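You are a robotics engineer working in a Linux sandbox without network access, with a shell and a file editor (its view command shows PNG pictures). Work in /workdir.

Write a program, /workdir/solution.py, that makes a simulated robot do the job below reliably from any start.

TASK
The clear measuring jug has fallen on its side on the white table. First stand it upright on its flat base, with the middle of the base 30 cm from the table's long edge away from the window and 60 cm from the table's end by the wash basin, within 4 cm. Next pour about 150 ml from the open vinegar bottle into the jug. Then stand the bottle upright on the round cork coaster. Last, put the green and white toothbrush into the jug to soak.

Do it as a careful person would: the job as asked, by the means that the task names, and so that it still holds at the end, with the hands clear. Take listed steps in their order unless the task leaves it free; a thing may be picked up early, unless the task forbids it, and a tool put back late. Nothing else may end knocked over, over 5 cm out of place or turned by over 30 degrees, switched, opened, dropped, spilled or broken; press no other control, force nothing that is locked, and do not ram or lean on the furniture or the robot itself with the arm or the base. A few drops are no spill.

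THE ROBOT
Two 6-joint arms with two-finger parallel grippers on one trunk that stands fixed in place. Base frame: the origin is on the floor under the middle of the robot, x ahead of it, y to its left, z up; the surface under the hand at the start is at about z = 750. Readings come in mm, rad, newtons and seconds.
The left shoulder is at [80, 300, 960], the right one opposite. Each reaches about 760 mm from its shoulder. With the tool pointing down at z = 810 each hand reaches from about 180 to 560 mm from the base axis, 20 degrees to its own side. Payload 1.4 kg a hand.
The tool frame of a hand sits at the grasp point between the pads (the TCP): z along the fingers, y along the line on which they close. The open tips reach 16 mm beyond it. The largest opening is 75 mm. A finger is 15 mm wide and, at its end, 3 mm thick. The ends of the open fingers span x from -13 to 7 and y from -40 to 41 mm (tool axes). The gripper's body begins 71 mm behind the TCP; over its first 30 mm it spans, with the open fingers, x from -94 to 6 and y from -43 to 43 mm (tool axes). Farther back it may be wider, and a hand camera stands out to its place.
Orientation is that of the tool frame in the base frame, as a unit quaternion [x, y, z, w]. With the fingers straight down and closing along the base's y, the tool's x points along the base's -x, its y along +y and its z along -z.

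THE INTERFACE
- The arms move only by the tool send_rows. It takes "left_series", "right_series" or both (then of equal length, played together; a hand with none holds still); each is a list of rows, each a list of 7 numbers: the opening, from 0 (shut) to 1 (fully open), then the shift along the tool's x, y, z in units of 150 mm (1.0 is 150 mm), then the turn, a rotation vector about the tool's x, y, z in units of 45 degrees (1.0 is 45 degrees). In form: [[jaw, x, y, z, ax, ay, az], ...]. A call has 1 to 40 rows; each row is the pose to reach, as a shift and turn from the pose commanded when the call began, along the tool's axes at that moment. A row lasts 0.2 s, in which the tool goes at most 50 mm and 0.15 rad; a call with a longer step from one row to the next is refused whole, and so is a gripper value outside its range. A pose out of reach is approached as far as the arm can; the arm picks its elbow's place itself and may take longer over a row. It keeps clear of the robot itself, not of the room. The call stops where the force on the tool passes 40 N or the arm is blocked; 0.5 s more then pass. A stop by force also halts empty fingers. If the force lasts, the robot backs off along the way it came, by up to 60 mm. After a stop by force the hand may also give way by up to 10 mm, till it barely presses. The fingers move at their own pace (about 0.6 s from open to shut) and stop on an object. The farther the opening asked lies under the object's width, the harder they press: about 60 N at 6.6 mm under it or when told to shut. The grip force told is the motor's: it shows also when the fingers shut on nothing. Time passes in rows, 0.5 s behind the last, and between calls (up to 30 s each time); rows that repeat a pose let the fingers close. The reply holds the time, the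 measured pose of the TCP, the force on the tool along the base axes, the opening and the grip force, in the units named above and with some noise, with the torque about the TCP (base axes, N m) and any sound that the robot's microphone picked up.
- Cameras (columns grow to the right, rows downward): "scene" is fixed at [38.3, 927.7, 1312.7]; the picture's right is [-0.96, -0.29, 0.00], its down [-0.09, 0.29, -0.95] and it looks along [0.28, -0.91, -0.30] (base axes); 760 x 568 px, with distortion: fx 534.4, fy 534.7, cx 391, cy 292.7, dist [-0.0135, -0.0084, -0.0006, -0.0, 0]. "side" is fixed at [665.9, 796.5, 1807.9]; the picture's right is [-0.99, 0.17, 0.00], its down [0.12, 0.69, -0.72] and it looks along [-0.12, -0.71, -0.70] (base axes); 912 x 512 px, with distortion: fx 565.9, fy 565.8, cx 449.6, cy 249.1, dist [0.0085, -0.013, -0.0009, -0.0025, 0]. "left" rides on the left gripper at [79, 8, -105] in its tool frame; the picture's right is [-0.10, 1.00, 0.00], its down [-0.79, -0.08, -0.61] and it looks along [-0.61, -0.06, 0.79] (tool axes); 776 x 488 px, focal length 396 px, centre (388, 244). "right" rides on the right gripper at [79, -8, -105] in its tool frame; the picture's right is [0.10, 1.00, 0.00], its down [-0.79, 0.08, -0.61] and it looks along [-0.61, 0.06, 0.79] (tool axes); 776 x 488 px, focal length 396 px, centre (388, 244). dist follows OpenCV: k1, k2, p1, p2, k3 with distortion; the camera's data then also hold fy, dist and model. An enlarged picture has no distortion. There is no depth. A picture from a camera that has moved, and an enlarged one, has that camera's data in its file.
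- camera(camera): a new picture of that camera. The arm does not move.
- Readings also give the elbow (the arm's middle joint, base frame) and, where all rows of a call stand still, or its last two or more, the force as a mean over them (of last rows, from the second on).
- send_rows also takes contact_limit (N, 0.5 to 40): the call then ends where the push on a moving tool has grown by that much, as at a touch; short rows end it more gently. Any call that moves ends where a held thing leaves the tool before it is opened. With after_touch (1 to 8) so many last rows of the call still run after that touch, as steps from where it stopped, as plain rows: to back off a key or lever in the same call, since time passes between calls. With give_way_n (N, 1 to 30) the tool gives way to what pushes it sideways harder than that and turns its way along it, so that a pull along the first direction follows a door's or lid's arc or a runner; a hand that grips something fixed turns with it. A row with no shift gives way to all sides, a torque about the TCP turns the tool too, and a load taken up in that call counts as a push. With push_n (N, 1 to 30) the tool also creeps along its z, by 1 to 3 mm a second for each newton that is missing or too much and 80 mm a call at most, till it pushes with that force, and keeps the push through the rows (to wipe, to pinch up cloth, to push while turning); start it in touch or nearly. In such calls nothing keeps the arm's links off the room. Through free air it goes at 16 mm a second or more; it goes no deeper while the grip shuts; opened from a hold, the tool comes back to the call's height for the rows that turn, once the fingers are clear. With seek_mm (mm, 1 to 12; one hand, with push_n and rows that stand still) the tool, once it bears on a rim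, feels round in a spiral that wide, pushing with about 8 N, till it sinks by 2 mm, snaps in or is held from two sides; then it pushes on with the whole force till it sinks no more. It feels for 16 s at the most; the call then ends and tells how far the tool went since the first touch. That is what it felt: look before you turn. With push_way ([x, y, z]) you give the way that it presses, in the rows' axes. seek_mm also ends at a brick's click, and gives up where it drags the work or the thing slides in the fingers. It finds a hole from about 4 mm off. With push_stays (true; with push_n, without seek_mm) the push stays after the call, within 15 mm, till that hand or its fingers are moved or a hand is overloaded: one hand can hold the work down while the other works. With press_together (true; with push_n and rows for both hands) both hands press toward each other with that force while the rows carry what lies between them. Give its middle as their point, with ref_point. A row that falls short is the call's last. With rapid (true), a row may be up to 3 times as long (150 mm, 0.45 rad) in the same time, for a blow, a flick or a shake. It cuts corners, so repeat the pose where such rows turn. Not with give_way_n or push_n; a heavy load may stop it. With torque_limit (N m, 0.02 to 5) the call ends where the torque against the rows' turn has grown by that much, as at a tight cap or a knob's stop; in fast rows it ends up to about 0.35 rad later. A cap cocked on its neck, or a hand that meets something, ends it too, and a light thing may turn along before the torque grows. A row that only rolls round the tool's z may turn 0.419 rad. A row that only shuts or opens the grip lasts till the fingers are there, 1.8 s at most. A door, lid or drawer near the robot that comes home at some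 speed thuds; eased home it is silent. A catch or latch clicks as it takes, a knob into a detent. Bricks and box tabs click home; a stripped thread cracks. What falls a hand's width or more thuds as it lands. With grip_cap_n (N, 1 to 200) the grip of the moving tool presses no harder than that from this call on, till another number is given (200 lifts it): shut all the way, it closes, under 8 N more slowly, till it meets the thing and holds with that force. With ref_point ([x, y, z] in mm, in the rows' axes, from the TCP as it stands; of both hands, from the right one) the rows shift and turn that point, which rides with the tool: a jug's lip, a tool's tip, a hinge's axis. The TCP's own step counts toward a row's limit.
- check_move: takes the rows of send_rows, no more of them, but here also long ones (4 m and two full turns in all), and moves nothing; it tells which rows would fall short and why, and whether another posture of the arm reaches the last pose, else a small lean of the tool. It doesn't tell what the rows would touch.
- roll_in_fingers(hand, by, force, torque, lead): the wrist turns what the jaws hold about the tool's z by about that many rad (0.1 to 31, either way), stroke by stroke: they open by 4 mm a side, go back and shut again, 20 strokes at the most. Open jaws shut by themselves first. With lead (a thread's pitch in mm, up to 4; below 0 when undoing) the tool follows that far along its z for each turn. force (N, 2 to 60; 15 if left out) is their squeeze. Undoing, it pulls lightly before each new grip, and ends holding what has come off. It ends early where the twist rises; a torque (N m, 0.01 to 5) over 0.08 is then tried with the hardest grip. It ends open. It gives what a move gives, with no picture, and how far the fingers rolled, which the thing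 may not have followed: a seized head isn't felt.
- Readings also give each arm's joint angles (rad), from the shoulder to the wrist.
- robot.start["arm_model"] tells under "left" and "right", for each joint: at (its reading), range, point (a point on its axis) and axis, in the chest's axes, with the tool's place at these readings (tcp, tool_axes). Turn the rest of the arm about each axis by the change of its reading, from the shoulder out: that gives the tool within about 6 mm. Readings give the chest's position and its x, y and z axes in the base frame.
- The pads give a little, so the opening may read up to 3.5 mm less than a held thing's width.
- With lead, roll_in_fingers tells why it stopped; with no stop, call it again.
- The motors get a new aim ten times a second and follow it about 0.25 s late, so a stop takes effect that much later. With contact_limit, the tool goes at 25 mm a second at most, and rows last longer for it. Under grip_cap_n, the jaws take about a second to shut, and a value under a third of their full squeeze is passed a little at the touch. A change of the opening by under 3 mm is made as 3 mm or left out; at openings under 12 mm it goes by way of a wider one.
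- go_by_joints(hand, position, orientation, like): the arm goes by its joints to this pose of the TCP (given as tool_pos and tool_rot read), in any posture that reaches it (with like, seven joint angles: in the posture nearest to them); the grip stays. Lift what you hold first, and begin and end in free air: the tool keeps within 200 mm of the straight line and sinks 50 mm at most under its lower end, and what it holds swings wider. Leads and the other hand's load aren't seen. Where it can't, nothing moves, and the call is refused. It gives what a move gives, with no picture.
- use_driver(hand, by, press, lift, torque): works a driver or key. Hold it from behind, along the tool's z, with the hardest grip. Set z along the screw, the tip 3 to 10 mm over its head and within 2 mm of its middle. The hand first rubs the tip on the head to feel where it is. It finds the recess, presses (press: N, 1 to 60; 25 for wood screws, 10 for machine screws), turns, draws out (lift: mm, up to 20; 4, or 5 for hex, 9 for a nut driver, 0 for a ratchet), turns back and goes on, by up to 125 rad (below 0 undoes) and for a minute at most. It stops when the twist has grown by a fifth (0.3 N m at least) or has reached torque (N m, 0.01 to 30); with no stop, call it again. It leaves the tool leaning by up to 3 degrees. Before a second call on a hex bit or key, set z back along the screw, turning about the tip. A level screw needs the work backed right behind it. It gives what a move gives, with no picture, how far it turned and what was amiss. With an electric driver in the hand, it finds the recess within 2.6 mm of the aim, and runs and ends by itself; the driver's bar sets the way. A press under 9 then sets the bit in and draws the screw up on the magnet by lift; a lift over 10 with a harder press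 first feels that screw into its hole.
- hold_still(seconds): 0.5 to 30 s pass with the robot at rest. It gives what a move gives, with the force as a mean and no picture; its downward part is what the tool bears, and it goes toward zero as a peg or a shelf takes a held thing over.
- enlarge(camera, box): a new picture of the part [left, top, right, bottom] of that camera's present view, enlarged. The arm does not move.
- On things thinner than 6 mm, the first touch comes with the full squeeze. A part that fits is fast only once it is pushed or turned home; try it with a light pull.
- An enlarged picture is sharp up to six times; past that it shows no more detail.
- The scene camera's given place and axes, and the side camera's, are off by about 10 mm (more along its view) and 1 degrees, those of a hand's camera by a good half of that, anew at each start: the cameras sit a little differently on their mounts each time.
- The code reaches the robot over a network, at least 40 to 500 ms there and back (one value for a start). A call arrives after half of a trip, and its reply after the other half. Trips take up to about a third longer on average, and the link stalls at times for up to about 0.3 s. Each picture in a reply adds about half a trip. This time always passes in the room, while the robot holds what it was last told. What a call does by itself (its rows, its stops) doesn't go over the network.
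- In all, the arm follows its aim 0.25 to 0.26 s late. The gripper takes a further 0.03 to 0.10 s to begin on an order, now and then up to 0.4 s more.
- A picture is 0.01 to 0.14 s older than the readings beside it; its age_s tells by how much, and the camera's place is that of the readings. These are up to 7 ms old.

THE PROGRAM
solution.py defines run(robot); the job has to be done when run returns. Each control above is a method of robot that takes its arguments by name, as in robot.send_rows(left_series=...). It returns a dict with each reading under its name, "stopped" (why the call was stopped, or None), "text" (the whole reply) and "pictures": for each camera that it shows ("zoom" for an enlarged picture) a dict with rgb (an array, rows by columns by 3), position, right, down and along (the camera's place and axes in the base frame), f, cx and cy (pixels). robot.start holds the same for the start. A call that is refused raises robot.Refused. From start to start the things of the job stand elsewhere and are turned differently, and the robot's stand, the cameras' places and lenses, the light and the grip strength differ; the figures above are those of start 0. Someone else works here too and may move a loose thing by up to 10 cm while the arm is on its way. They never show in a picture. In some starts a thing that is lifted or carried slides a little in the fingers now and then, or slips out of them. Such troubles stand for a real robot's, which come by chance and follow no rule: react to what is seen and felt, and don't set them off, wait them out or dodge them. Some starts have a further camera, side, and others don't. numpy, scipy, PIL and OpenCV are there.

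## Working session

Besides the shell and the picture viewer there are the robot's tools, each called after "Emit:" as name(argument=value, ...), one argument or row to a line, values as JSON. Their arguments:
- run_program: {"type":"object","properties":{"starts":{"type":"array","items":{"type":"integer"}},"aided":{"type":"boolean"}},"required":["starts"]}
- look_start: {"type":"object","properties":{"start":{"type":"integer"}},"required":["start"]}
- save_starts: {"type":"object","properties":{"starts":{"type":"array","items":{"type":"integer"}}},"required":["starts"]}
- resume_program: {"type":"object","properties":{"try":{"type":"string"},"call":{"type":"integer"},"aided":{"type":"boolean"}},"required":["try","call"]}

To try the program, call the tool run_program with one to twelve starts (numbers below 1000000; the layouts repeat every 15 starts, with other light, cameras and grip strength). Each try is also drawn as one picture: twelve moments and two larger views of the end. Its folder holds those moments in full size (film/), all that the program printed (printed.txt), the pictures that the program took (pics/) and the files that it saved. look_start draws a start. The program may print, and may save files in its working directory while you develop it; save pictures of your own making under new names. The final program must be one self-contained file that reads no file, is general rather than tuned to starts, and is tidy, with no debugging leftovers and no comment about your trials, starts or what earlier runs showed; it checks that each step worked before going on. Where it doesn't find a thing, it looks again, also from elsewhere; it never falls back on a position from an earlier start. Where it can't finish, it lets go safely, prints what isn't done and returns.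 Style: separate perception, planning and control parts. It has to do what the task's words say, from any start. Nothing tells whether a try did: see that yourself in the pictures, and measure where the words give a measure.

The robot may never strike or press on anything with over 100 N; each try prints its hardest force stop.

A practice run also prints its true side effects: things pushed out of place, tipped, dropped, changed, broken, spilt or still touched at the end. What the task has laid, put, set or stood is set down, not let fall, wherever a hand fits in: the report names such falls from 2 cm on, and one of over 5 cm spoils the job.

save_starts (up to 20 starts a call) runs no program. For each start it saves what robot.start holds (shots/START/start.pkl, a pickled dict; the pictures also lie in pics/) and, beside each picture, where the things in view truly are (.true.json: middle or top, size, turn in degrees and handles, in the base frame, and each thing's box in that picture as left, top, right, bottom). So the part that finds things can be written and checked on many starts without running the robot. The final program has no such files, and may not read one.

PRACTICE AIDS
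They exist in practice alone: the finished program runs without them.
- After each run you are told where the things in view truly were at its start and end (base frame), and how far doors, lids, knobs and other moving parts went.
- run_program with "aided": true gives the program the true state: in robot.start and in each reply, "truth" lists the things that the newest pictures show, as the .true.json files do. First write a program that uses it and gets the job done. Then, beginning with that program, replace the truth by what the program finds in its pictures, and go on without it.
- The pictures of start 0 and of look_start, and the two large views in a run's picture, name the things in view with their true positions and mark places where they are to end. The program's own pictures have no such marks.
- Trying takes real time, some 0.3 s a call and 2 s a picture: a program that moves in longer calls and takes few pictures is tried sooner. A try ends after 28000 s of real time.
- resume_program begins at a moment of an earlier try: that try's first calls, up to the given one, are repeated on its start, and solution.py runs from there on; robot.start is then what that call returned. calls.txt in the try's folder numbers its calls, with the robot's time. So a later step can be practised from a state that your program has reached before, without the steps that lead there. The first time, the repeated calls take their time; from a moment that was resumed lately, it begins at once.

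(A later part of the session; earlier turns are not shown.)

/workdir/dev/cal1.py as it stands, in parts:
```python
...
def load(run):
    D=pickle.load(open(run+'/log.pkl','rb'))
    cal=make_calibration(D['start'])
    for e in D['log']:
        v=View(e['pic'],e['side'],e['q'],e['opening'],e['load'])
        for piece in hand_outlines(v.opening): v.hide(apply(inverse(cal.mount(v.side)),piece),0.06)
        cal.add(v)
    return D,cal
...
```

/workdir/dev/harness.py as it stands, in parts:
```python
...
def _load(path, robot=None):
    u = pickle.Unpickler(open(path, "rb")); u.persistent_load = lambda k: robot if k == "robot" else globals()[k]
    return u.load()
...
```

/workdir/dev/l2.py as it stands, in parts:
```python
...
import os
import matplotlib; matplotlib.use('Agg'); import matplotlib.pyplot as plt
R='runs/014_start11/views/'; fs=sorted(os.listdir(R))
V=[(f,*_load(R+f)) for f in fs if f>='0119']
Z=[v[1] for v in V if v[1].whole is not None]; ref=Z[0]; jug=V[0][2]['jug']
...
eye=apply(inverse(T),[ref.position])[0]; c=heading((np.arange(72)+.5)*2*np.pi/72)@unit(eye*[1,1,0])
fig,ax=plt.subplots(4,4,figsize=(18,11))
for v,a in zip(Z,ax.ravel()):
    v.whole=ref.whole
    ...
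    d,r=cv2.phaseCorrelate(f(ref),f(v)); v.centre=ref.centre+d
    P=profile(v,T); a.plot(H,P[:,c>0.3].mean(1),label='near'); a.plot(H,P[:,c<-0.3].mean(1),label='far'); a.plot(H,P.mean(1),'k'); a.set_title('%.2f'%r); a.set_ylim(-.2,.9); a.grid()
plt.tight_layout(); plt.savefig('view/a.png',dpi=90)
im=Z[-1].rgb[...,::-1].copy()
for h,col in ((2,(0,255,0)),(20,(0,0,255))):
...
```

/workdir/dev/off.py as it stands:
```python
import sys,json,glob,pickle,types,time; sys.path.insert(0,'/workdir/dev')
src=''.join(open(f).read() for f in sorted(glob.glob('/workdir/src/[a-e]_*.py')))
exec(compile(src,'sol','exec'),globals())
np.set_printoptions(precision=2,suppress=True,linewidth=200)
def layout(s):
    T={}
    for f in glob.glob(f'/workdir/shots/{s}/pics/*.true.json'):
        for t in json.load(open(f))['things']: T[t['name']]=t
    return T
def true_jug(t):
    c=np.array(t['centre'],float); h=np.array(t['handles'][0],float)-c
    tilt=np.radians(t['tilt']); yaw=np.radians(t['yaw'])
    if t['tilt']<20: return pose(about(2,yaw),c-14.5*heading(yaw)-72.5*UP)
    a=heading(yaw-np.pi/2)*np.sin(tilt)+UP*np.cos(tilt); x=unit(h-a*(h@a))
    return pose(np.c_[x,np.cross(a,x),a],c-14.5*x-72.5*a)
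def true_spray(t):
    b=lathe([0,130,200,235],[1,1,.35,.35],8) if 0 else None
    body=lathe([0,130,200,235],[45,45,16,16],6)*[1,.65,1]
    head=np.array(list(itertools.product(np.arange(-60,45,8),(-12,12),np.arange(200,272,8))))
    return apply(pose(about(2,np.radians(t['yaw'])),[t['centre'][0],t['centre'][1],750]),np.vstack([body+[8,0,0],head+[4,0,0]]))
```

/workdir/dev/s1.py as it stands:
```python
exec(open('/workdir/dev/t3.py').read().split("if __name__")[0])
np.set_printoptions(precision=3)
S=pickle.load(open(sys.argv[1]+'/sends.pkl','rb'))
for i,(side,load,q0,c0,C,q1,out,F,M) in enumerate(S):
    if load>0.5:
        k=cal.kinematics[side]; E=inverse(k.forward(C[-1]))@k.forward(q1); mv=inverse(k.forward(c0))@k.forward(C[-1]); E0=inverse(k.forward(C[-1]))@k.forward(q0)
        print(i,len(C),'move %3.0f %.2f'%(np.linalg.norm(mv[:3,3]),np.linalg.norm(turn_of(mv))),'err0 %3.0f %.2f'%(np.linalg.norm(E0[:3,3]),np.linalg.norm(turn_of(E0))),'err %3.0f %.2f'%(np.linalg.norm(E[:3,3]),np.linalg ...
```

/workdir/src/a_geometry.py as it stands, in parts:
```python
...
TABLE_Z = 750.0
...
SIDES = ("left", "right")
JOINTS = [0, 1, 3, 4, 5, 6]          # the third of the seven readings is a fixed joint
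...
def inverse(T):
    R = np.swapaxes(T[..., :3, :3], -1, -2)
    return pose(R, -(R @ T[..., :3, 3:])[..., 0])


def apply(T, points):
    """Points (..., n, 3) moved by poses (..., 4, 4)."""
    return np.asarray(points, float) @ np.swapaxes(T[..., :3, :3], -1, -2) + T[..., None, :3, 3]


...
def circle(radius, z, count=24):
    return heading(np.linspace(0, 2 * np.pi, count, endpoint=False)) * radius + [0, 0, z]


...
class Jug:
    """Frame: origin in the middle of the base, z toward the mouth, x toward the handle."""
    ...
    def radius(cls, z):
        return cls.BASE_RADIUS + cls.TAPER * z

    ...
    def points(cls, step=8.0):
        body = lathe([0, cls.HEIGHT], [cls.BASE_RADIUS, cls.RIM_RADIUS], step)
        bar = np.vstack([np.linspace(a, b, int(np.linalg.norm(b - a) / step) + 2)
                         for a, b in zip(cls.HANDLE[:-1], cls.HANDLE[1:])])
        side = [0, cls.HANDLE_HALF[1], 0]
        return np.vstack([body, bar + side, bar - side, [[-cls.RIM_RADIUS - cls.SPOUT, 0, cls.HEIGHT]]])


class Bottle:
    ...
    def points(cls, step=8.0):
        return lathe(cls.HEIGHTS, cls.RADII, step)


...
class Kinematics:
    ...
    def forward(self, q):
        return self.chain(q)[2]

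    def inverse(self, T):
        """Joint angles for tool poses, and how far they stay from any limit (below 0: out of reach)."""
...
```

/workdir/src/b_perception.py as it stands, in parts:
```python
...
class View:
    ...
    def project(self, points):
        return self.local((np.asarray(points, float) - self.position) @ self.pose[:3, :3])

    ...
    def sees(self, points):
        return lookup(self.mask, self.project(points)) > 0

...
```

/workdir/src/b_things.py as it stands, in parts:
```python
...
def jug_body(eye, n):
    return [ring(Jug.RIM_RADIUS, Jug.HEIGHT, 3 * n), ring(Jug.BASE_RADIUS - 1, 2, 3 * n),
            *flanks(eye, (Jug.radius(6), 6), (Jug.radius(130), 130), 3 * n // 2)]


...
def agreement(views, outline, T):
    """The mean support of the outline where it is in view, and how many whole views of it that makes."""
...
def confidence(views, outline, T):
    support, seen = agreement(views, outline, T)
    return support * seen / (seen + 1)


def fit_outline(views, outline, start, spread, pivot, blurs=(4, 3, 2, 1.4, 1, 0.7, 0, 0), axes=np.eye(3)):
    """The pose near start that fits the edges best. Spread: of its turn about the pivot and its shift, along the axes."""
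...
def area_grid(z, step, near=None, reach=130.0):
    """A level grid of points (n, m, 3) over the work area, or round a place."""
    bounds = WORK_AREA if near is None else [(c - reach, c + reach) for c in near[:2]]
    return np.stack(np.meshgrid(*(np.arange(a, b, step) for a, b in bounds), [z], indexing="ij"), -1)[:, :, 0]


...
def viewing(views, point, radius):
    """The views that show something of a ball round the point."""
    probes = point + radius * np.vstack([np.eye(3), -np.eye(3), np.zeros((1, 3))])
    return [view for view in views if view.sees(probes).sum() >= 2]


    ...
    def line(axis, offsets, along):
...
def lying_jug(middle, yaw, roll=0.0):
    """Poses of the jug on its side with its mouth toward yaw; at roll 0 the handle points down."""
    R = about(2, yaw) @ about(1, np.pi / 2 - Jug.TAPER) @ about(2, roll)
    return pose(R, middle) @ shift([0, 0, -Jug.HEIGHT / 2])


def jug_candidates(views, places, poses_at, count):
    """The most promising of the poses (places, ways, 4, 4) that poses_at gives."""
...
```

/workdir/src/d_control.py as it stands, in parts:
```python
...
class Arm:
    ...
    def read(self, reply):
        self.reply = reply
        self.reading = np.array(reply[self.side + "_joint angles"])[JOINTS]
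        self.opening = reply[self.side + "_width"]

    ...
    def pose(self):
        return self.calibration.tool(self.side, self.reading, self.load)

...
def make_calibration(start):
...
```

View /workdir/view/a.png

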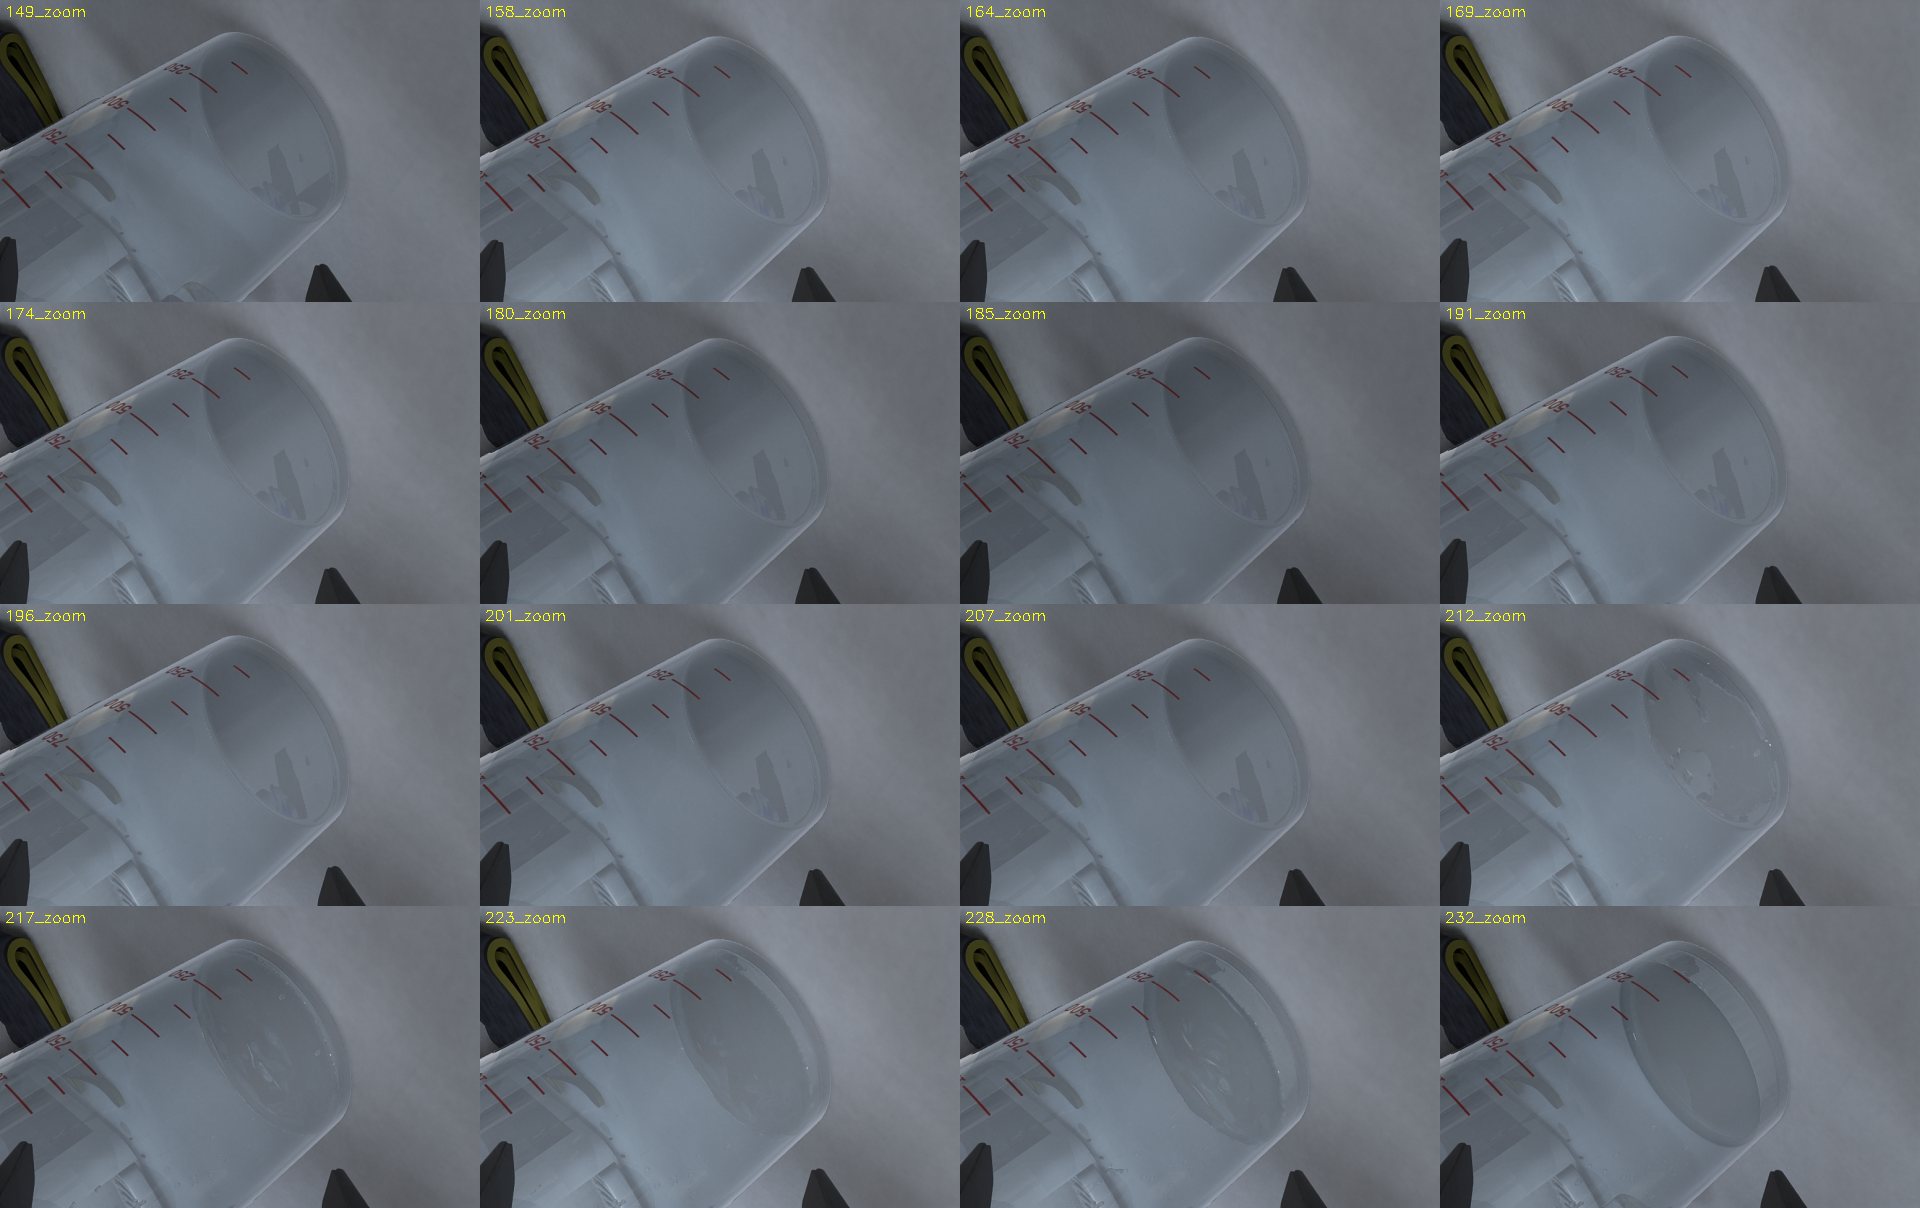

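```bash
cd /workdir && cat >> dev/off.py <<'EOF'
def plot(x,ys,lo,hi,title='',size=(380,170),grid=10):
    im=np.full((size[1],size[0],3),255,np.uint8); X=lambda x_:(np.asarray(x_)-x[0])/(x[-1]-x[0])*(size[0]-1); Y=lambda y:(hi-np.asarray(y))/(hi-lo)*(size[1]-1)
    for g in np.arange(np.ceil(x[0]/grid)*grid,x[-1],grid): cv2.line(im,(int(X(g)),0),(int(X(g)),size[1]),(220,220,220))
    for g in (0,0.5): cv2.line(im,(0,int(Y(g))),(size[0],int(Y(g))),(220,220,220))
    for y,c in zip(ys,[(255,0,0),(0,0,255),(0,0,0),(0,160,0)]): cv2.polylines(im,[np.int32(np.c_[X(x),Y(y)])],False,c,1,cv2.LINE_AA)
    cv2.putText(im,title,(size[0]-200,16),0,0.5,(0,0,0)); cv2.rectangle(im,(0,0),(size[0]-1,size[1]-1),0); return im
def sheet(tiles,cols,path='/workdir/view/a.png'):
    tiles=list(tiles)+[np.zeros_like(tiles[0])]*(-len(tiles)%cols); cv2.imwrite(path,np.vstack([np.hstack(tiles[i:i+cols]) for i in range(0,len(tiles),cols)]))
EOF
python3 - <<'EOF'
s=open('/workdir/dev/l2.py').read()
s=s.replace("import matplotlib; matplotlib.use('Agg'); import matplotlib.pyplot as plt\n","")
s=s.replace("fig,ax=plt.subplots(4,4,figsize=(18,11))\nfor v,a in zip(Z,ax.ravel()):","tiles=[]\nfor v in Z[:1]+Z[9:]:")
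a=s.index("a.plot(H,P[:,c>0.3]"); b=s.index("im=Z[-1]")
s=s[:a]+"tiles.append(plot(H,[P[:,c>0.3].mean(1),P[:,c<-0.3].mean(1),P.mean(1)],-.2,.9,'%.2f'%r))\nsheet(tiles,4)\n"+s[b:]
open('/workdir/dev/l2.py','w').write(s)
EOF
python3 dev/l2.py
```

```text
[ 3.72  2.89 -0.94] (np.float64(0.6699855333243365), np.float64(0.5555555555555556)) (np.float64(0.6712446665823455), np.float64(0.8222222222222222)) 0.24617409706115723
```

View /workdir/view/a.png

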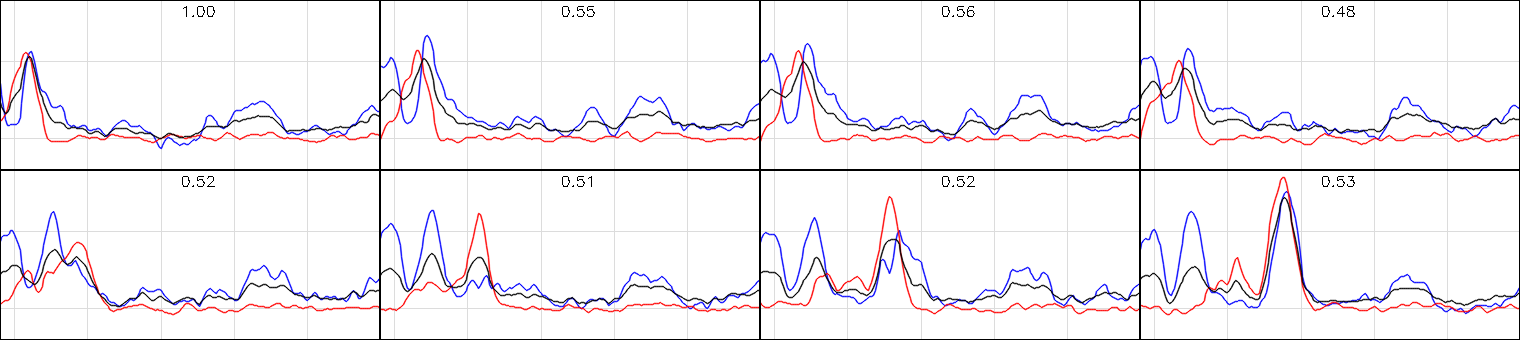

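View /workdir/view/b.png

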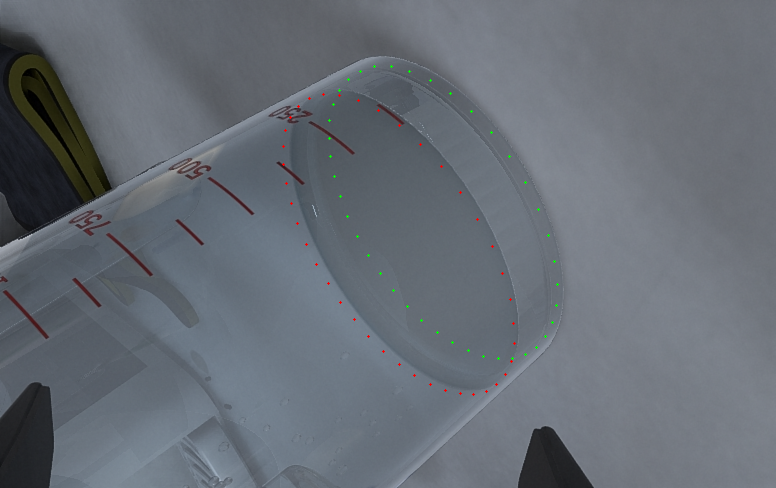

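```bash
cd /workdir && python3 dev/s1.py runs/014_start11 | cut -c1-110 | sed -n '1,12p;$p'; cat > dev/p4.py <<'EOF'
exec(open('/workdir/dev/off.py').read())
exec(open('/workdir/dev/harness.py').read())
job,n=_load('runs/009_start4/cp_survey.pkl'); views=job.calibration.views
print(len(views)); F=job.scene['jug']; tj=true_jug(layout(4)['measuring jug']); print(F[:3,3],tj[:3,3], job.scene.corner[:3,3])
pivot, yaws = (0, 0, Jug.HEIGHT / 2), np.radians(np.arange(0, 360, 12))
places = area_grid(TABLE_Z + Jug.radius(pivot[2]) + 2, 10.0).reshape(-1, 3)
t=time.time(); lying = jug_candidates(views, places, lambda p: lying_jug(p[:, None], yaws), 12); print(time.time()-t)
for T in list(lying)+[tj]:
    u=viewing(views, apply(T,[pivot])[0],50); G=fit_outline(u,jug_body,T,[0.03, 0.03, 0.08, 6, 6, 2.5],pivot)
    per=[agreement(u,lambda e,n,k=k:[jug_body(e,n)[k]],G)[0] for k in range(4)]
    print(apply(G,[pivot])[0].round(),G[:3,2],np.round(agreement(u,jug_body,G),2),round(confidence(views,jug_body,G),2),np.round(per,2))
tiles=[]
for v in views:
    im=v.rgb[...,::-1].copy()
    for p in v.project(apply(tj,Jug.points(25))): cv2.circle(im,tuple(np.int32(np.clip(p,-1e4,1e4))),1,(0,0,255),-1)
    if v.sees(apply(tj,[pivot])).any() or 0: tiles.append(cv2.resize(im,None,fx=.6,fy=.6,interpolation=cv2.INTER_AREA))
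sheet(tiles,3)
EOF
python3 dev/p4.py
```

```text
15 18 move 117 0.18 err0 127 0.21 err  69 0.20 [-0.    -0.044 -0.029 -0.13   0.002 -0.003] 
16 22 move  78 1.09 err0  55 1.10 err  38 0.14 [-0.004 -0.03  -0.031 -0.058 -0.062 -0.013] 
18 31 move  30 1.15 err0  62 1.18 err  56 0.17 [ 0.004 -0.04  -0.028 -0.087  0.033 -0.036] 
19 7 move   3 0.02 err0  56 0.17 err  61 0.18 [ 0.003 -0.049 -0.027 -0.098  0.034 -0.033] 
20 7 move   6 0.03 err0  67 0.20 err  58 0.17 [-0.001 -0.046 -0.026 -0.091  0.031 -0.029] 
21 17 move   5 0.14 err0  61 0.25 err  58 0.17 [ 0.005 -0.041 -0.029 -0.094  0.043 -0.035] 
22 12 move   4 0.06 err0  62 0.21 err  57 0.17 [ 0.002 -0.04  -0.028 -0.094  0.045 -0.037] 
23 9 move   3 0.03 err0  59 0.18 err  57 0.17 [ 0.003 -0.042 -0.027 -0.096  0.05  -0.037] 
24 10 move   5 0.04 err0  61 0.19 err  57 0.17 [ 0.003 -0.042 -0.028 -0.091  0.052 -0.034] 
25 8 move   2 0.01 err0  58 0.17 err  58 0.17 [ 0.002 -0.043 -0.028 -0.094  0.051 -0.037] 
26 8 move   3 0.02 err0  61 0.18 err  58 0.17 [ 0.002 -0.043 -0.028 -0.094  0.051 -0.037] 
27 8 move   2 0.02 err0  59 0.18 err  59 0.17 [ 0.004 -0.044 -0.027 -0.098  0.054 -0.036] 
35 33 move  59 1.60 err0  17 1.54 err  30 0.11 [-0.005 -0.025 -0.017 -0.056 -0.053  0.003] 
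15
[217.67 570.34 793.59] [492.83 -58.73 799.26] [211.22 695.25 750.  ]
11.542518377304077
[146. 571. 806.] [-0.99  0.01  0.16] [0.59 2.02] 0.4 [ 0.07  0.88  0.37 -0.  ]
[147. 603. 805.] [-0.99  0.02  0.16] [0.54 1.99] 0.36 [-0.03  0.84 -0.06  0.15]
[416. -81. 803.] [-0.98 -0.17  0.08] [0.38 4.21] 0.31 [0.33 0.15 0.63 0.67]
[290. 578. 806.] [-0.99 -0.    0.13] [0.31 3.69] 0.22 [ 0.72 -0.01  0.    0.5 ]
[145. 519. 805.] [-0.99  0.01  0.16] [0.61 1.73] 0.38 [0.02 0.93 0.24 0.25]
[ 734. -618.  810.] [ 1.   -0.05  0.05] [0.23 3.91] 0.18 [0.2  0.15 0.6  0.  ]
[161. 535. 805.] [-0.07 -0.99  0.13] [0.44 1.66] 0.28 [ 0.23  0.27  0.94 -0.07]
[163. 571. 806.] [-0.07 -0.99  0.12] [0.35 2.16] 0.24 [0.1  0.16 0.93 0.01]
[162. 600. 804.] [-0.04  1.    0.03] [0.35 2.13] 0.24 [0.07 0.14 0.08 0.92]
[ 669. -624.  804.] [1.   0.05 0.06] [0.21 4.  ] 0.16 [0.2  0.06 0.6  0.03]
[409. -83. 807.] [0.99 0.11 0.02] [0.26 4.21] 0.19 [0.04 0.27 0.57 0.28]
[161. 495. 806.] [-0.08 -0.99  0.08] [0.33 1.67] 0.19 [ 0.23  0.09  0.95 -0.05]
[416. -81. 803.] [-0.98 -0.17  0.07] [0.37 4.51] 0.31 [0.34 0.12 0.64 0.64]
```

View /workdir/view/a.png

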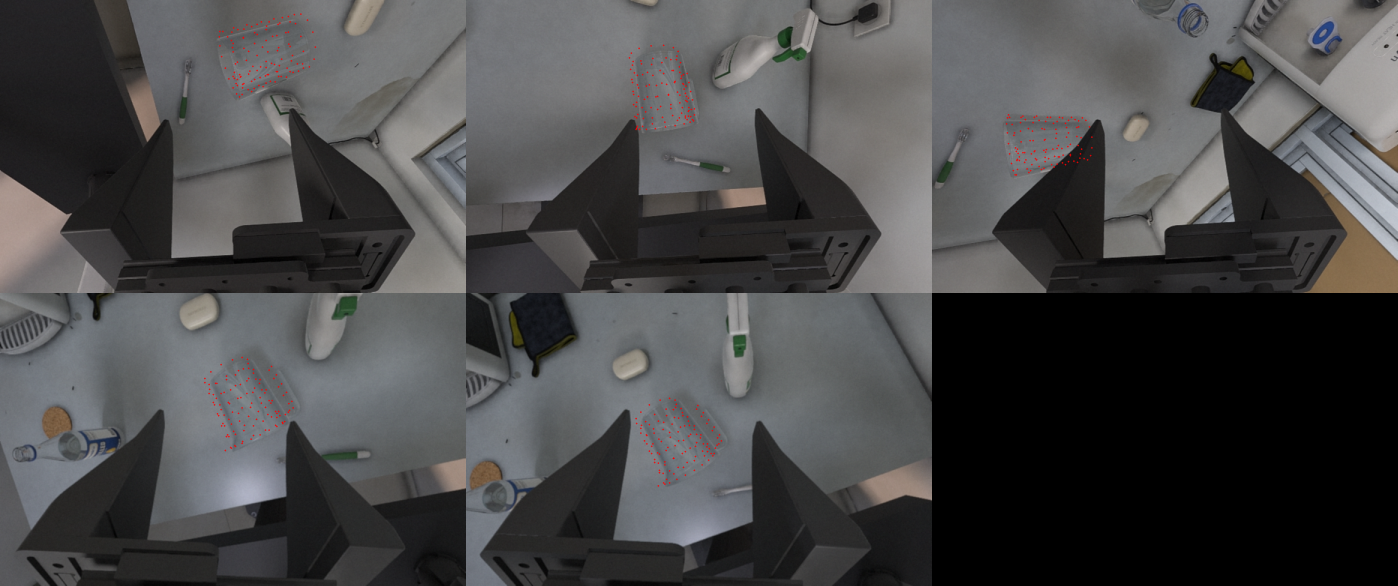

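```bash
cd /workdir && cat dev/t3.py && python3 - <<'EOF'
exec(open('/workdir/dev/off.py').read())
np.set_printoptions(precision=4)
for s in range(4):
    st=pickle.load(open(f'shots/{s}/start.pkl','rb')); cal=make_calibration(st)
    for side in SIDES:
        k=cal.kinematics[side]; q=np.array(st[side+'_joint angles'])[JOINTS]; T=pose(Rotation.from_quat(st[side+'_tool_rot']).as_matrix(),st[side+'_tool_pos'])
        print(s,side,(k.forward(q)-T)[:3,3],k.inverse(T)[0]-q)
print(k.low,k.high)
job=None
exec(open('/workdir/dev/harness.py').read())
import os
for R in ['runs/014_start11/']:
    job,n=_load(R+'cp_poured.pkl'); cal=job.calibration
    js=sorted(glob.glob(R+'pics/*_left.json')); vs=[_load(R+'views/'+f)[0] for f in sorted(os.listdir(R+'views'))]; vs=[v for v in vs if v.side=='left']
    for f,v in zip(js,vs):
        p=json.load(open(f)); C=pose(np.stack([p[k] for k in ("right","down","along")],-1),p['position']); T=C@inverse(cal.mounts['left'])
        print((cal.kinematics['left'].forward(v.q)-T)[:3,3],cal.kinematics['left'].inverse(T)[0]-v.q)
EOF
```

```text
exec(open('/workdir/dev/off.py').read())
st=pickle.load(open('/workdir/shots/0/start.pkl','rb')); cal=make_calibration(st)
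arms={s:types.SimpleNamespace(side=s,kinematics=cal.kinematics[s],q=PARKED) for s in SIDES}
def mkscene(T):
    sc=Scene(); tx,ty,_=T['white table']['top']; sc.corner=shift([tx-520,ty+740,750])
    up=lambda n,z:pose(about(2,np.radians(T[n]['yaw'])),T[n]['centre'][:2]+[z])
    sc['jug']=true_jug(T['measuring jug']); sc['bottle']=up('vinegar bottle',750); sc['coaster']=up('coaster',750); sc['brush']=up('old toothbrush',755); sc['sprayer']=up('spray bottle',750)
    return sc
def sp(sc,s,name,load=None): return Space(arms[s],arms['left' if s=='right' else 'right'],sc.clouds(without=(name,'brush')),sc.limits(),HANDLING[name].opening,load)
deg=lambda a:int(np.round(np.degrees(a)))
if __name__=='__main__':
  print(len(jug_grasps()),len(bottle_grasps()))
  for s in range(15):
    sc=mkscene(layout(s)); t=time.time(); out=[]
    o={a:plan_jug(sp(sc,a,'jug'),sc) for a in SIDES}; a=max(o,key=lambda a:o[a][0][0] if o[a] else -1); r,g,goal=o[a][0]
    out.append(f"jug {a[0]} {r:.2f} at {deg(np.arctan2(g[1,3],g[0,3]))} sl {deg(np.arccos(-g[2,2]))} yaw {deg(np.arctan2(goal[1,0],goal[0,0]))}")
    sc['jug']=goal; S=sp(sc,'left','bottle'); o=plan_bottle(S,sc,True)
    if o:
        r,g,_=o[0]; w=sc['bottle']@g; p=plan_pour(S,sc,g)[0]; c=plan_set_down(S,'bottle',coaster_goals(sc),g)[0]; cw=c[1]@g
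        out.append(f"bot {r:.2f} h{g[2,3]:.0f} dip {deg(np.arcsin(-g[2,2]))} {'dn' if g[2,0]<0 else 'up'} az {deg(np.arctan2(w[1,2],w[0,2]))} pour {p[0]:.2f} way {deg(p[1].way)} spin {deg(p[1].spin+np.arctan2(g[1,2],g[0,2]))} z {p[1].heights[14]-145:.0f} set {c[0]:.2f} az {deg(np.arctan2(cw[1,2],cw[0,2]))}")
    else: out.append('bot none')
    sc['bottle']=coaster_goals(sc)[0]
    o={a:plan_brush(sp(sc,a,'brush'),sc) for a in SIDES}
    out.append('brush '+' '.join(f"{a[0]} {o[a][0][0]:.2f} {deg(np.arcsin(o[a][0][1][0,2]))}" for a in o if o[a]))
    print(s,' | '.join(out),round(time.time()-t))
0 left [-0.3225  0.164  -0.0078] [ 0.      0.0008 -0.0013  0.0001 -0.0012 -0.001 ]
0 right [ 0.6294  0.0459 -0.0749] [-0.001   0.      0.0002  0.0024 -0.0012 -0.    ]
1 left [-0.166  -0.0366  0.1135] [-0.0006 -0.0006  0.0011 -0.0019 -0.0012 -0.0006]
1 right [ 0.0721 -0.1775 -0.0007] [ 0.0001 -0.0007  0.0009 -0.0007 -0.0012 -0.001 ]
2 left [-0.0305 -0.0601  0.1219] [ 0.0004  0.0008 -0.0005  0.0003  0.0008 -0.0016]
2 right [-0.0583  0.0664 -0.0368] [ 0.0002  0.0007 -0.0009  0.0007  0.0008  0.0002]
3 left [-0.2975 -0.0488 -0.4571] [ 0.0002 -0.0016  0.0001 -0.0009  0.0008  0.0002]
3 right [ 0.2109 -0.5053  0.2626] [ 0.0014  0.0006  0.0003 -0.0001 -0.0001  0.0014]
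[-2.5831 -1.5359  0.0349 -1.5359  0.0349 -2.0595] [3.0194 2.0595 3.0543 1.5359 3.1067 2.0595]
[   8.941   118.8232 -106.6224] [ 0.0314  0.2278 -1.2819  2.1492 -0.4284  1.9586]
[ 39.1855   0.9482 -11.5983] [ 0.0092 -0.1382  0.1691 -0.0372  0.0058  0.0006]
[44.3193  2.1591 47.3938] [ 0.0103  0.0124  0.2347 -0.2316  0.0068  0.0075]
```

View /workdir/runs/014_start11/pics/143_left.png

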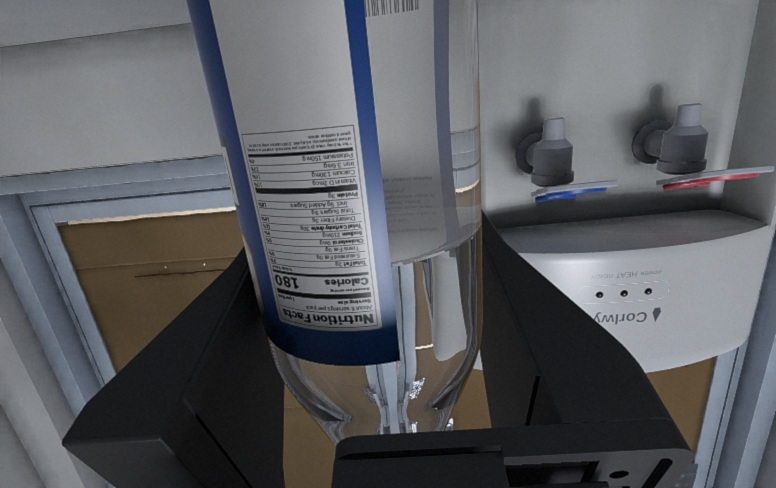

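```bash
cd /workdir && ls && wc -l src/* dev/*.py && cat build.sh && cat src/a_geometry.py
```

```text
__pycache__
build.sh
dev
pics
runs
shots
solution.py
src
start0
view
   220 src/a_geometry.py
   337 src/b_perception.py
   287 src/b_things.py
     0 src/b_vinegar.py
   191 src/c_planning.py
   223 src/c_plans.py
   203 src/d_control.py
   243 src/e_job.py
    18 dev/ba0.py
    39 dev/ba1.py
    90 dev/ba2.py
    52 dev/ba3.py
    25 dev/cal1.py
    13 dev/cal2.py
    27 dev/ex1.py
    34 dev/ex2.py
    28 dev/ex3.py
    29 dev/ex4.py
    51 dev/ex_base.py
    60 dev/fitjug.py
    19 dev/fitshape.py
    39 dev/harness.py
    72 dev/kin.py
    10 dev/l1.py
    25 dev/l2.py
    21 dev/ld.py
    11 dev/mont.py
     9 dev/o1.py
    16 dev/o2.py
    10 dev/o3.py
    28 dev/off.py
    18 dev/p1.py
    15 dev/p2.py
    18 dev/p3.py
    17 dev/p4.py
    29 dev/r1.py
    40 dev/r2.py
     7 dev/s1.py
    13 dev/s2.py
    19 dev/s3.py
    39 dev/sv.py
    32 dev/t1.py
    35 dev/t2.py
    25 dev/t3.py
     8 dev/t4.py
  2745 total
#!/bin/sh
cd /workdir && cat src/a_geometry.py src/b_perception.py src/b_things.py src/b_vinegar.py src/c_planning.py src/c_plans.py src/d_control.py src/e_job.py $1 > solution.py && python3 -m py_compile solution.py && python3 -m pyflakes solution.py 2>/dev/null; date
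"""Stand the measuring jug up, pour vinegar into it, put the bottle on the coaster, soak the toothbrush.

Lengths are in mm, angles in rad, poses are 4 x 4 matrices in the base frame.
The parts are: geometry and shapes, perception, planning, control, and the job itself.
"""
import itertools

import cv2
import numpy as np
from scipy.optimize import least_squares
from scipy.spatial import cKDTree
from scipy.spatial.transform import Rotation

# ======================================================================================
# Geometry and shapes
# ======================================================================================

TABLE_Z = 750.0
UP = np.array([0.0, 0.0, 1.0])
SIDES = ("left", "right")
JOINTS = [0, 1, 3, 4, 5, 6]          # the third of the seven readings is a fixed joint
MAX_OPENING = 75.0
FROM_LONG_EDGE, FROM_END, AMOUNT_ML = 300.0, 600.0, 150.0


def unit(v):
    v = np.asarray(v, float)
    return v / (np.linalg.norm(v, axis=-1, keepdims=True) + 1e-12)


def turn(vector):
    """Rotation matrices of rotation vectors."""
    vector = np.asarray(vector, float)
    return Rotation.from_rotvec(vector.reshape(-1, 3)).as_matrix().reshape(vector.shape + (3,))


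def turn_of(matrix):
    """Rotation vectors of rotation matrices or poses."""
    return Rotation.from_matrix(matrix[..., :3, :3].reshape(-1, 3, 3)).as_rotvec().reshape(matrix.shape[:-2] + (3,))


def about(axis, angle):
    """Rotation matrices about the x (0), y (1) or z (2) axis."""
    angle = np.asarray(angle, float)
    i, j = (axis + 1) % 3, (axis + 2) % 3
    R = np.zeros(angle.shape + (3, 3))
    R[..., axis, axis] = 1
    R[..., i, i] = R[..., j, j] = np.cos(angle)
    R[..., j, i] = np.sin(angle)
    R[..., i, j] = -np.sin(angle)
    return R


def pose(R=np.eye(3), p=(0, 0, 0)):
    R, p = np.asarray(R, float), np.asarray(p, float)
    T = np.zeros(np.broadcast_shapes(R.shape[:-2], p.shape[:-1]) + (4, 4))
    T[..., :3, :3], T[..., :3, 3], T[..., 3, 3] = R, p, 1
    return T


def shift(p):
    return pose(p=p)


def inverse(T):
    R = np.swapaxes(T[..., :3, :3], -1, -2)
    return pose(R, -(R @ T[..., :3, 3:])[..., 0])


def apply(T, points):
    """Points (..., n, 3) moved by poses (..., 4, 4)."""
    return np.asarray(points, float) @ np.swapaxes(T[..., :3, :3], -1, -2) + T[..., None, :3, 3]


def tool_axes(z, y):
    """The tool's orientation with the fingers along z, closing along y."""
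    z, y = np.broadcast_arrays(unit(z), unit(y))
    return np.stack([np.cross(y, z), y, z], -1)


def heading(angle):
    angle = np.asarray(angle, float)
    return np.stack([np.cos(angle), np.sin(angle), np.zeros_like(angle)], -1)


def between(A, B, count):
    """Poses on the straight way from A to B, both included."""
    s = np.linspace(0, 1, count)[:, None]
    R = A[:3, :3] @ turn(s * turn_of(inverse(A) @ B))
    return pose(R, A[:3, 3] + s * (B[:3, 3] - A[:3, 3]))


def tilt_of(T):
    return np.arccos(np.clip(T[..., 2, 2], -1, 1))


def is_upright(T):
    return tilt_of(T) < 0.3


def distance(A, B):
    return np.linalg.norm(A[..., :3, 3] - B[..., :3, 3], axis=-1)


def circle(radius, z, count=24):
    return heading(np.linspace(0, 2 * np.pi, count, endpoint=False)) * radius + [0, 0, z]


def lathe(heights, radii, step):
    """Points about one step apart on a surface of revolution."""
    levels = np.linspace(heights[0], heights[-1], int((heights[-1] - heights[0]) / step) + 2)
    rings = [(np.interp(z, heights, radii), z) for z in levels]
    return np.vstack([circle(r, z, max(4, int(2 * np.pi * r / step) + 1)) for r, z in rings])


class Jug:
    """Frame: origin in the middle of the base, z toward the mouth, x toward the handle."""
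    HEIGHT, BASE_RADIUS, RIM_RADIUS, WALL, FLOOR, SPOUT = 145.0, 50.0, 60.0, 1.8, 3.0, 12.0
    TAPER = (RIM_RADIUS - BASE_RADIUS) / HEIGHT
    HANDLE = np.array([[58, 0, 129], [78, 0, 130], [91, 0, 126], [96, 0, 112], [93, 0, 70], [90, 0, 28.0]])
    HANDLE_HALF = np.array([4.5, 9.0, 4.5])

    @classmethod
    def radius(cls, z):
        return cls.BASE_RADIUS + cls.TAPER * z

    @classmethod
    def points(cls, step=8.0):
        body = lathe([0, cls.HEIGHT], [cls.BASE_RADIUS, cls.RIM_RADIUS], step)
        bar = np.vstack([np.linspace(a, b, int(np.linalg.norm(b - a) / step) + 2)
                         for a, b in zip(cls.HANDLE[:-1], cls.HANDLE[1:])])
        side = [0, cls.HANDLE_HALF[1], 0]
        return np.vstack([body, bar + side, bar - side, [[-cls.RIM_RADIUS - cls.SPOUT, 0, cls.HEIGHT]]])


class Bottle:
    """Frame: origin in the middle of the base, z toward the mouth."""
    HEIGHTS, RADII = [0, 130, 143, 180, 200, 233], [33, 33, 31, 18, 15, 15]
    HEIGHT, RADIUS, RING_Z, RING_RADIUS, LIP_RADIUS, LABEL = 233.0, 32.7, 214.0, 16.0, 13.0, (16.0, 123.0)

    @classmethod
    def points(cls, step=8.0):
        return lathe(cls.HEIGHTS, cls.RADII, step)


class Brush:
    """Frame: origin in the middle of its length on the line of its handle, x toward the head."""
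    HALF, GREEN, AXIS_Z = 95.0, (-67.0, -3.0), 5.0
    STATIONS, RADII = [-95, -70, -5, 15, 55, 68, 95], [5, 7, 6, 4, 3.5, 6, 6]

    @classmethod
    def points(cls, step=8.0):
        return lathe([-cls.HALF, cls.HALF], [5, 5], step)[:, [2, 0, 1]]


class Sprayer:
    """Frame: origin in the middle of the base, the nozzle toward -x."""
    GREEN = np.array([[-51, 0, 260], [-49, 0, 248], [-42, 0, 225], [-38, 0, 208], [2, 0, 212], [2, 0, 202.0]])

    @classmethod
    def points(cls, step=8.0):
        body = lathe([0, 125, 190], [47, 47, 24], step) * [1, 0.7, 1]
        head = np.array(list(itertools.product(np.arange(-60, 54, step), (-14, 14), np.arange(196, 276, step))))
        return np.vstack([body, head])


class Coaster:
    """Frame: origin in the middle of its underside."""
    RADIUS, HEIGHT = 50.0, 6.0


class Kinematics:
    """One arm: a yaw, three pitch joints, a wrist yaw and a roll."""

    def __init__(self, model, chest):
        q = np.array(model["at"])[JOINTS]
        point, axis = np.array(model["point"])[JOINTS] + chest, np.array(model["axis"])[JOINTS]
        self.low, self.high = np.array(model["range"])[JOINTS].T
        self.sign = np.sign(axis[0, 2])
        self.base = np.array([point[0, 0], point[0, 1], point[1, 2]])
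        forearm = point[3] - point[2]
        wrist = point[4] + axis[4] * ((point[5] - point[4]) @ axis[4])
        self.bend = np.arctan2(np.hypot(*forearm[:2]), forearm[2]) - q[1] - q[2]
        self.links = [np.linalg.norm(v) for v in (point[1] - self.base, point[2] - point[1], forearm, wrist - point[3])]
        self.tip = np.array(model["tool_axes"]) @ (np.array(model["tcp"]) + chest - wrist)

    def chain(self, q):
        """The shoulder, elbow, forearm's end and wrist (..., 4, 3), the wrist link's axes, and the tool's pose."""
        q = np.asarray(q, float)
        yaw, pitch = self.sign * q[..., 0], q[..., 1] + q[..., 2] + q[..., 3]
        slope = np.stack([np.full_like(yaw, np.pi / 2), q[..., 1], q[..., 1] + q[..., 2] + self.bend, pitch], -1)
        steps = np.sin(slope)[..., None] * heading(yaw)[..., None, :] + np.cos(slope)[..., None] * UP
        points = self.base + np.cumsum(steps * np.array(self.links)[:, None], axis=-2)
        link = about(2, yaw) @ about(1, pitch)
        R = link @ about(0, self.sign * (q[..., 4] - np.pi / 2)) @ about(2, self.sign * q[..., 5])
        return points, link, pose(R, points[..., 3, :] + R @ self.tip)

    def forward(self, q):
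        return self.chain(q)[2]

    def inverse(self, T):
        """Joint angles for tool poses, and how far they stay from any limit (below 0: out of reach)."""
        shoulder, upper, fore, last = self.links
        wrist = T[..., :3, 3] - T[..., :3, :3] @ self.tip - self.base
        yaw = np.arctan2(wrist[..., 1], wrist[..., 0])
        R = about(2, -yaw) @ T[..., :3, :3]
        pitch = np.mod(np.arctan2(R[..., 0, 2], R[..., 2, 2]) + np.pi / 2, 2 * np.pi) - np.pi / 2
        out = np.hypot(wrist[..., 0], wrist[..., 1]) - shoulder - last * np.sin(pitch)
        high = wrist[..., 2] - last * np.cos(pitch)
        elbow = np.arccos(np.clip((out ** 2 + high ** 2 - upper ** 2 - fore ** 2) / (2 * upper * fore), -1, 1))
        lift = np.arctan2(out, high) - np.arctan2(fore * np.sin(elbow), upper + fore * np.cos(elbow))
        q = np.stack([self.sign * yaw, lift, elbow - self.bend, pitch - lift - elbow + self.bend,
                      np.pi / 2 - self.sign * np.arcsin(np.clip(R[..., 1, 2], -1, 1)),
                      self.sign * np.arctan2(R[..., 1, 0], R[..., 1, 1])], -1)
        return q, self.slack(q)

    def slack(self, q):
        return np.minimum(np.minimum(q - self.low, self.high - q).min(-1), q[..., 2] + self.bend - 0.3)
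```

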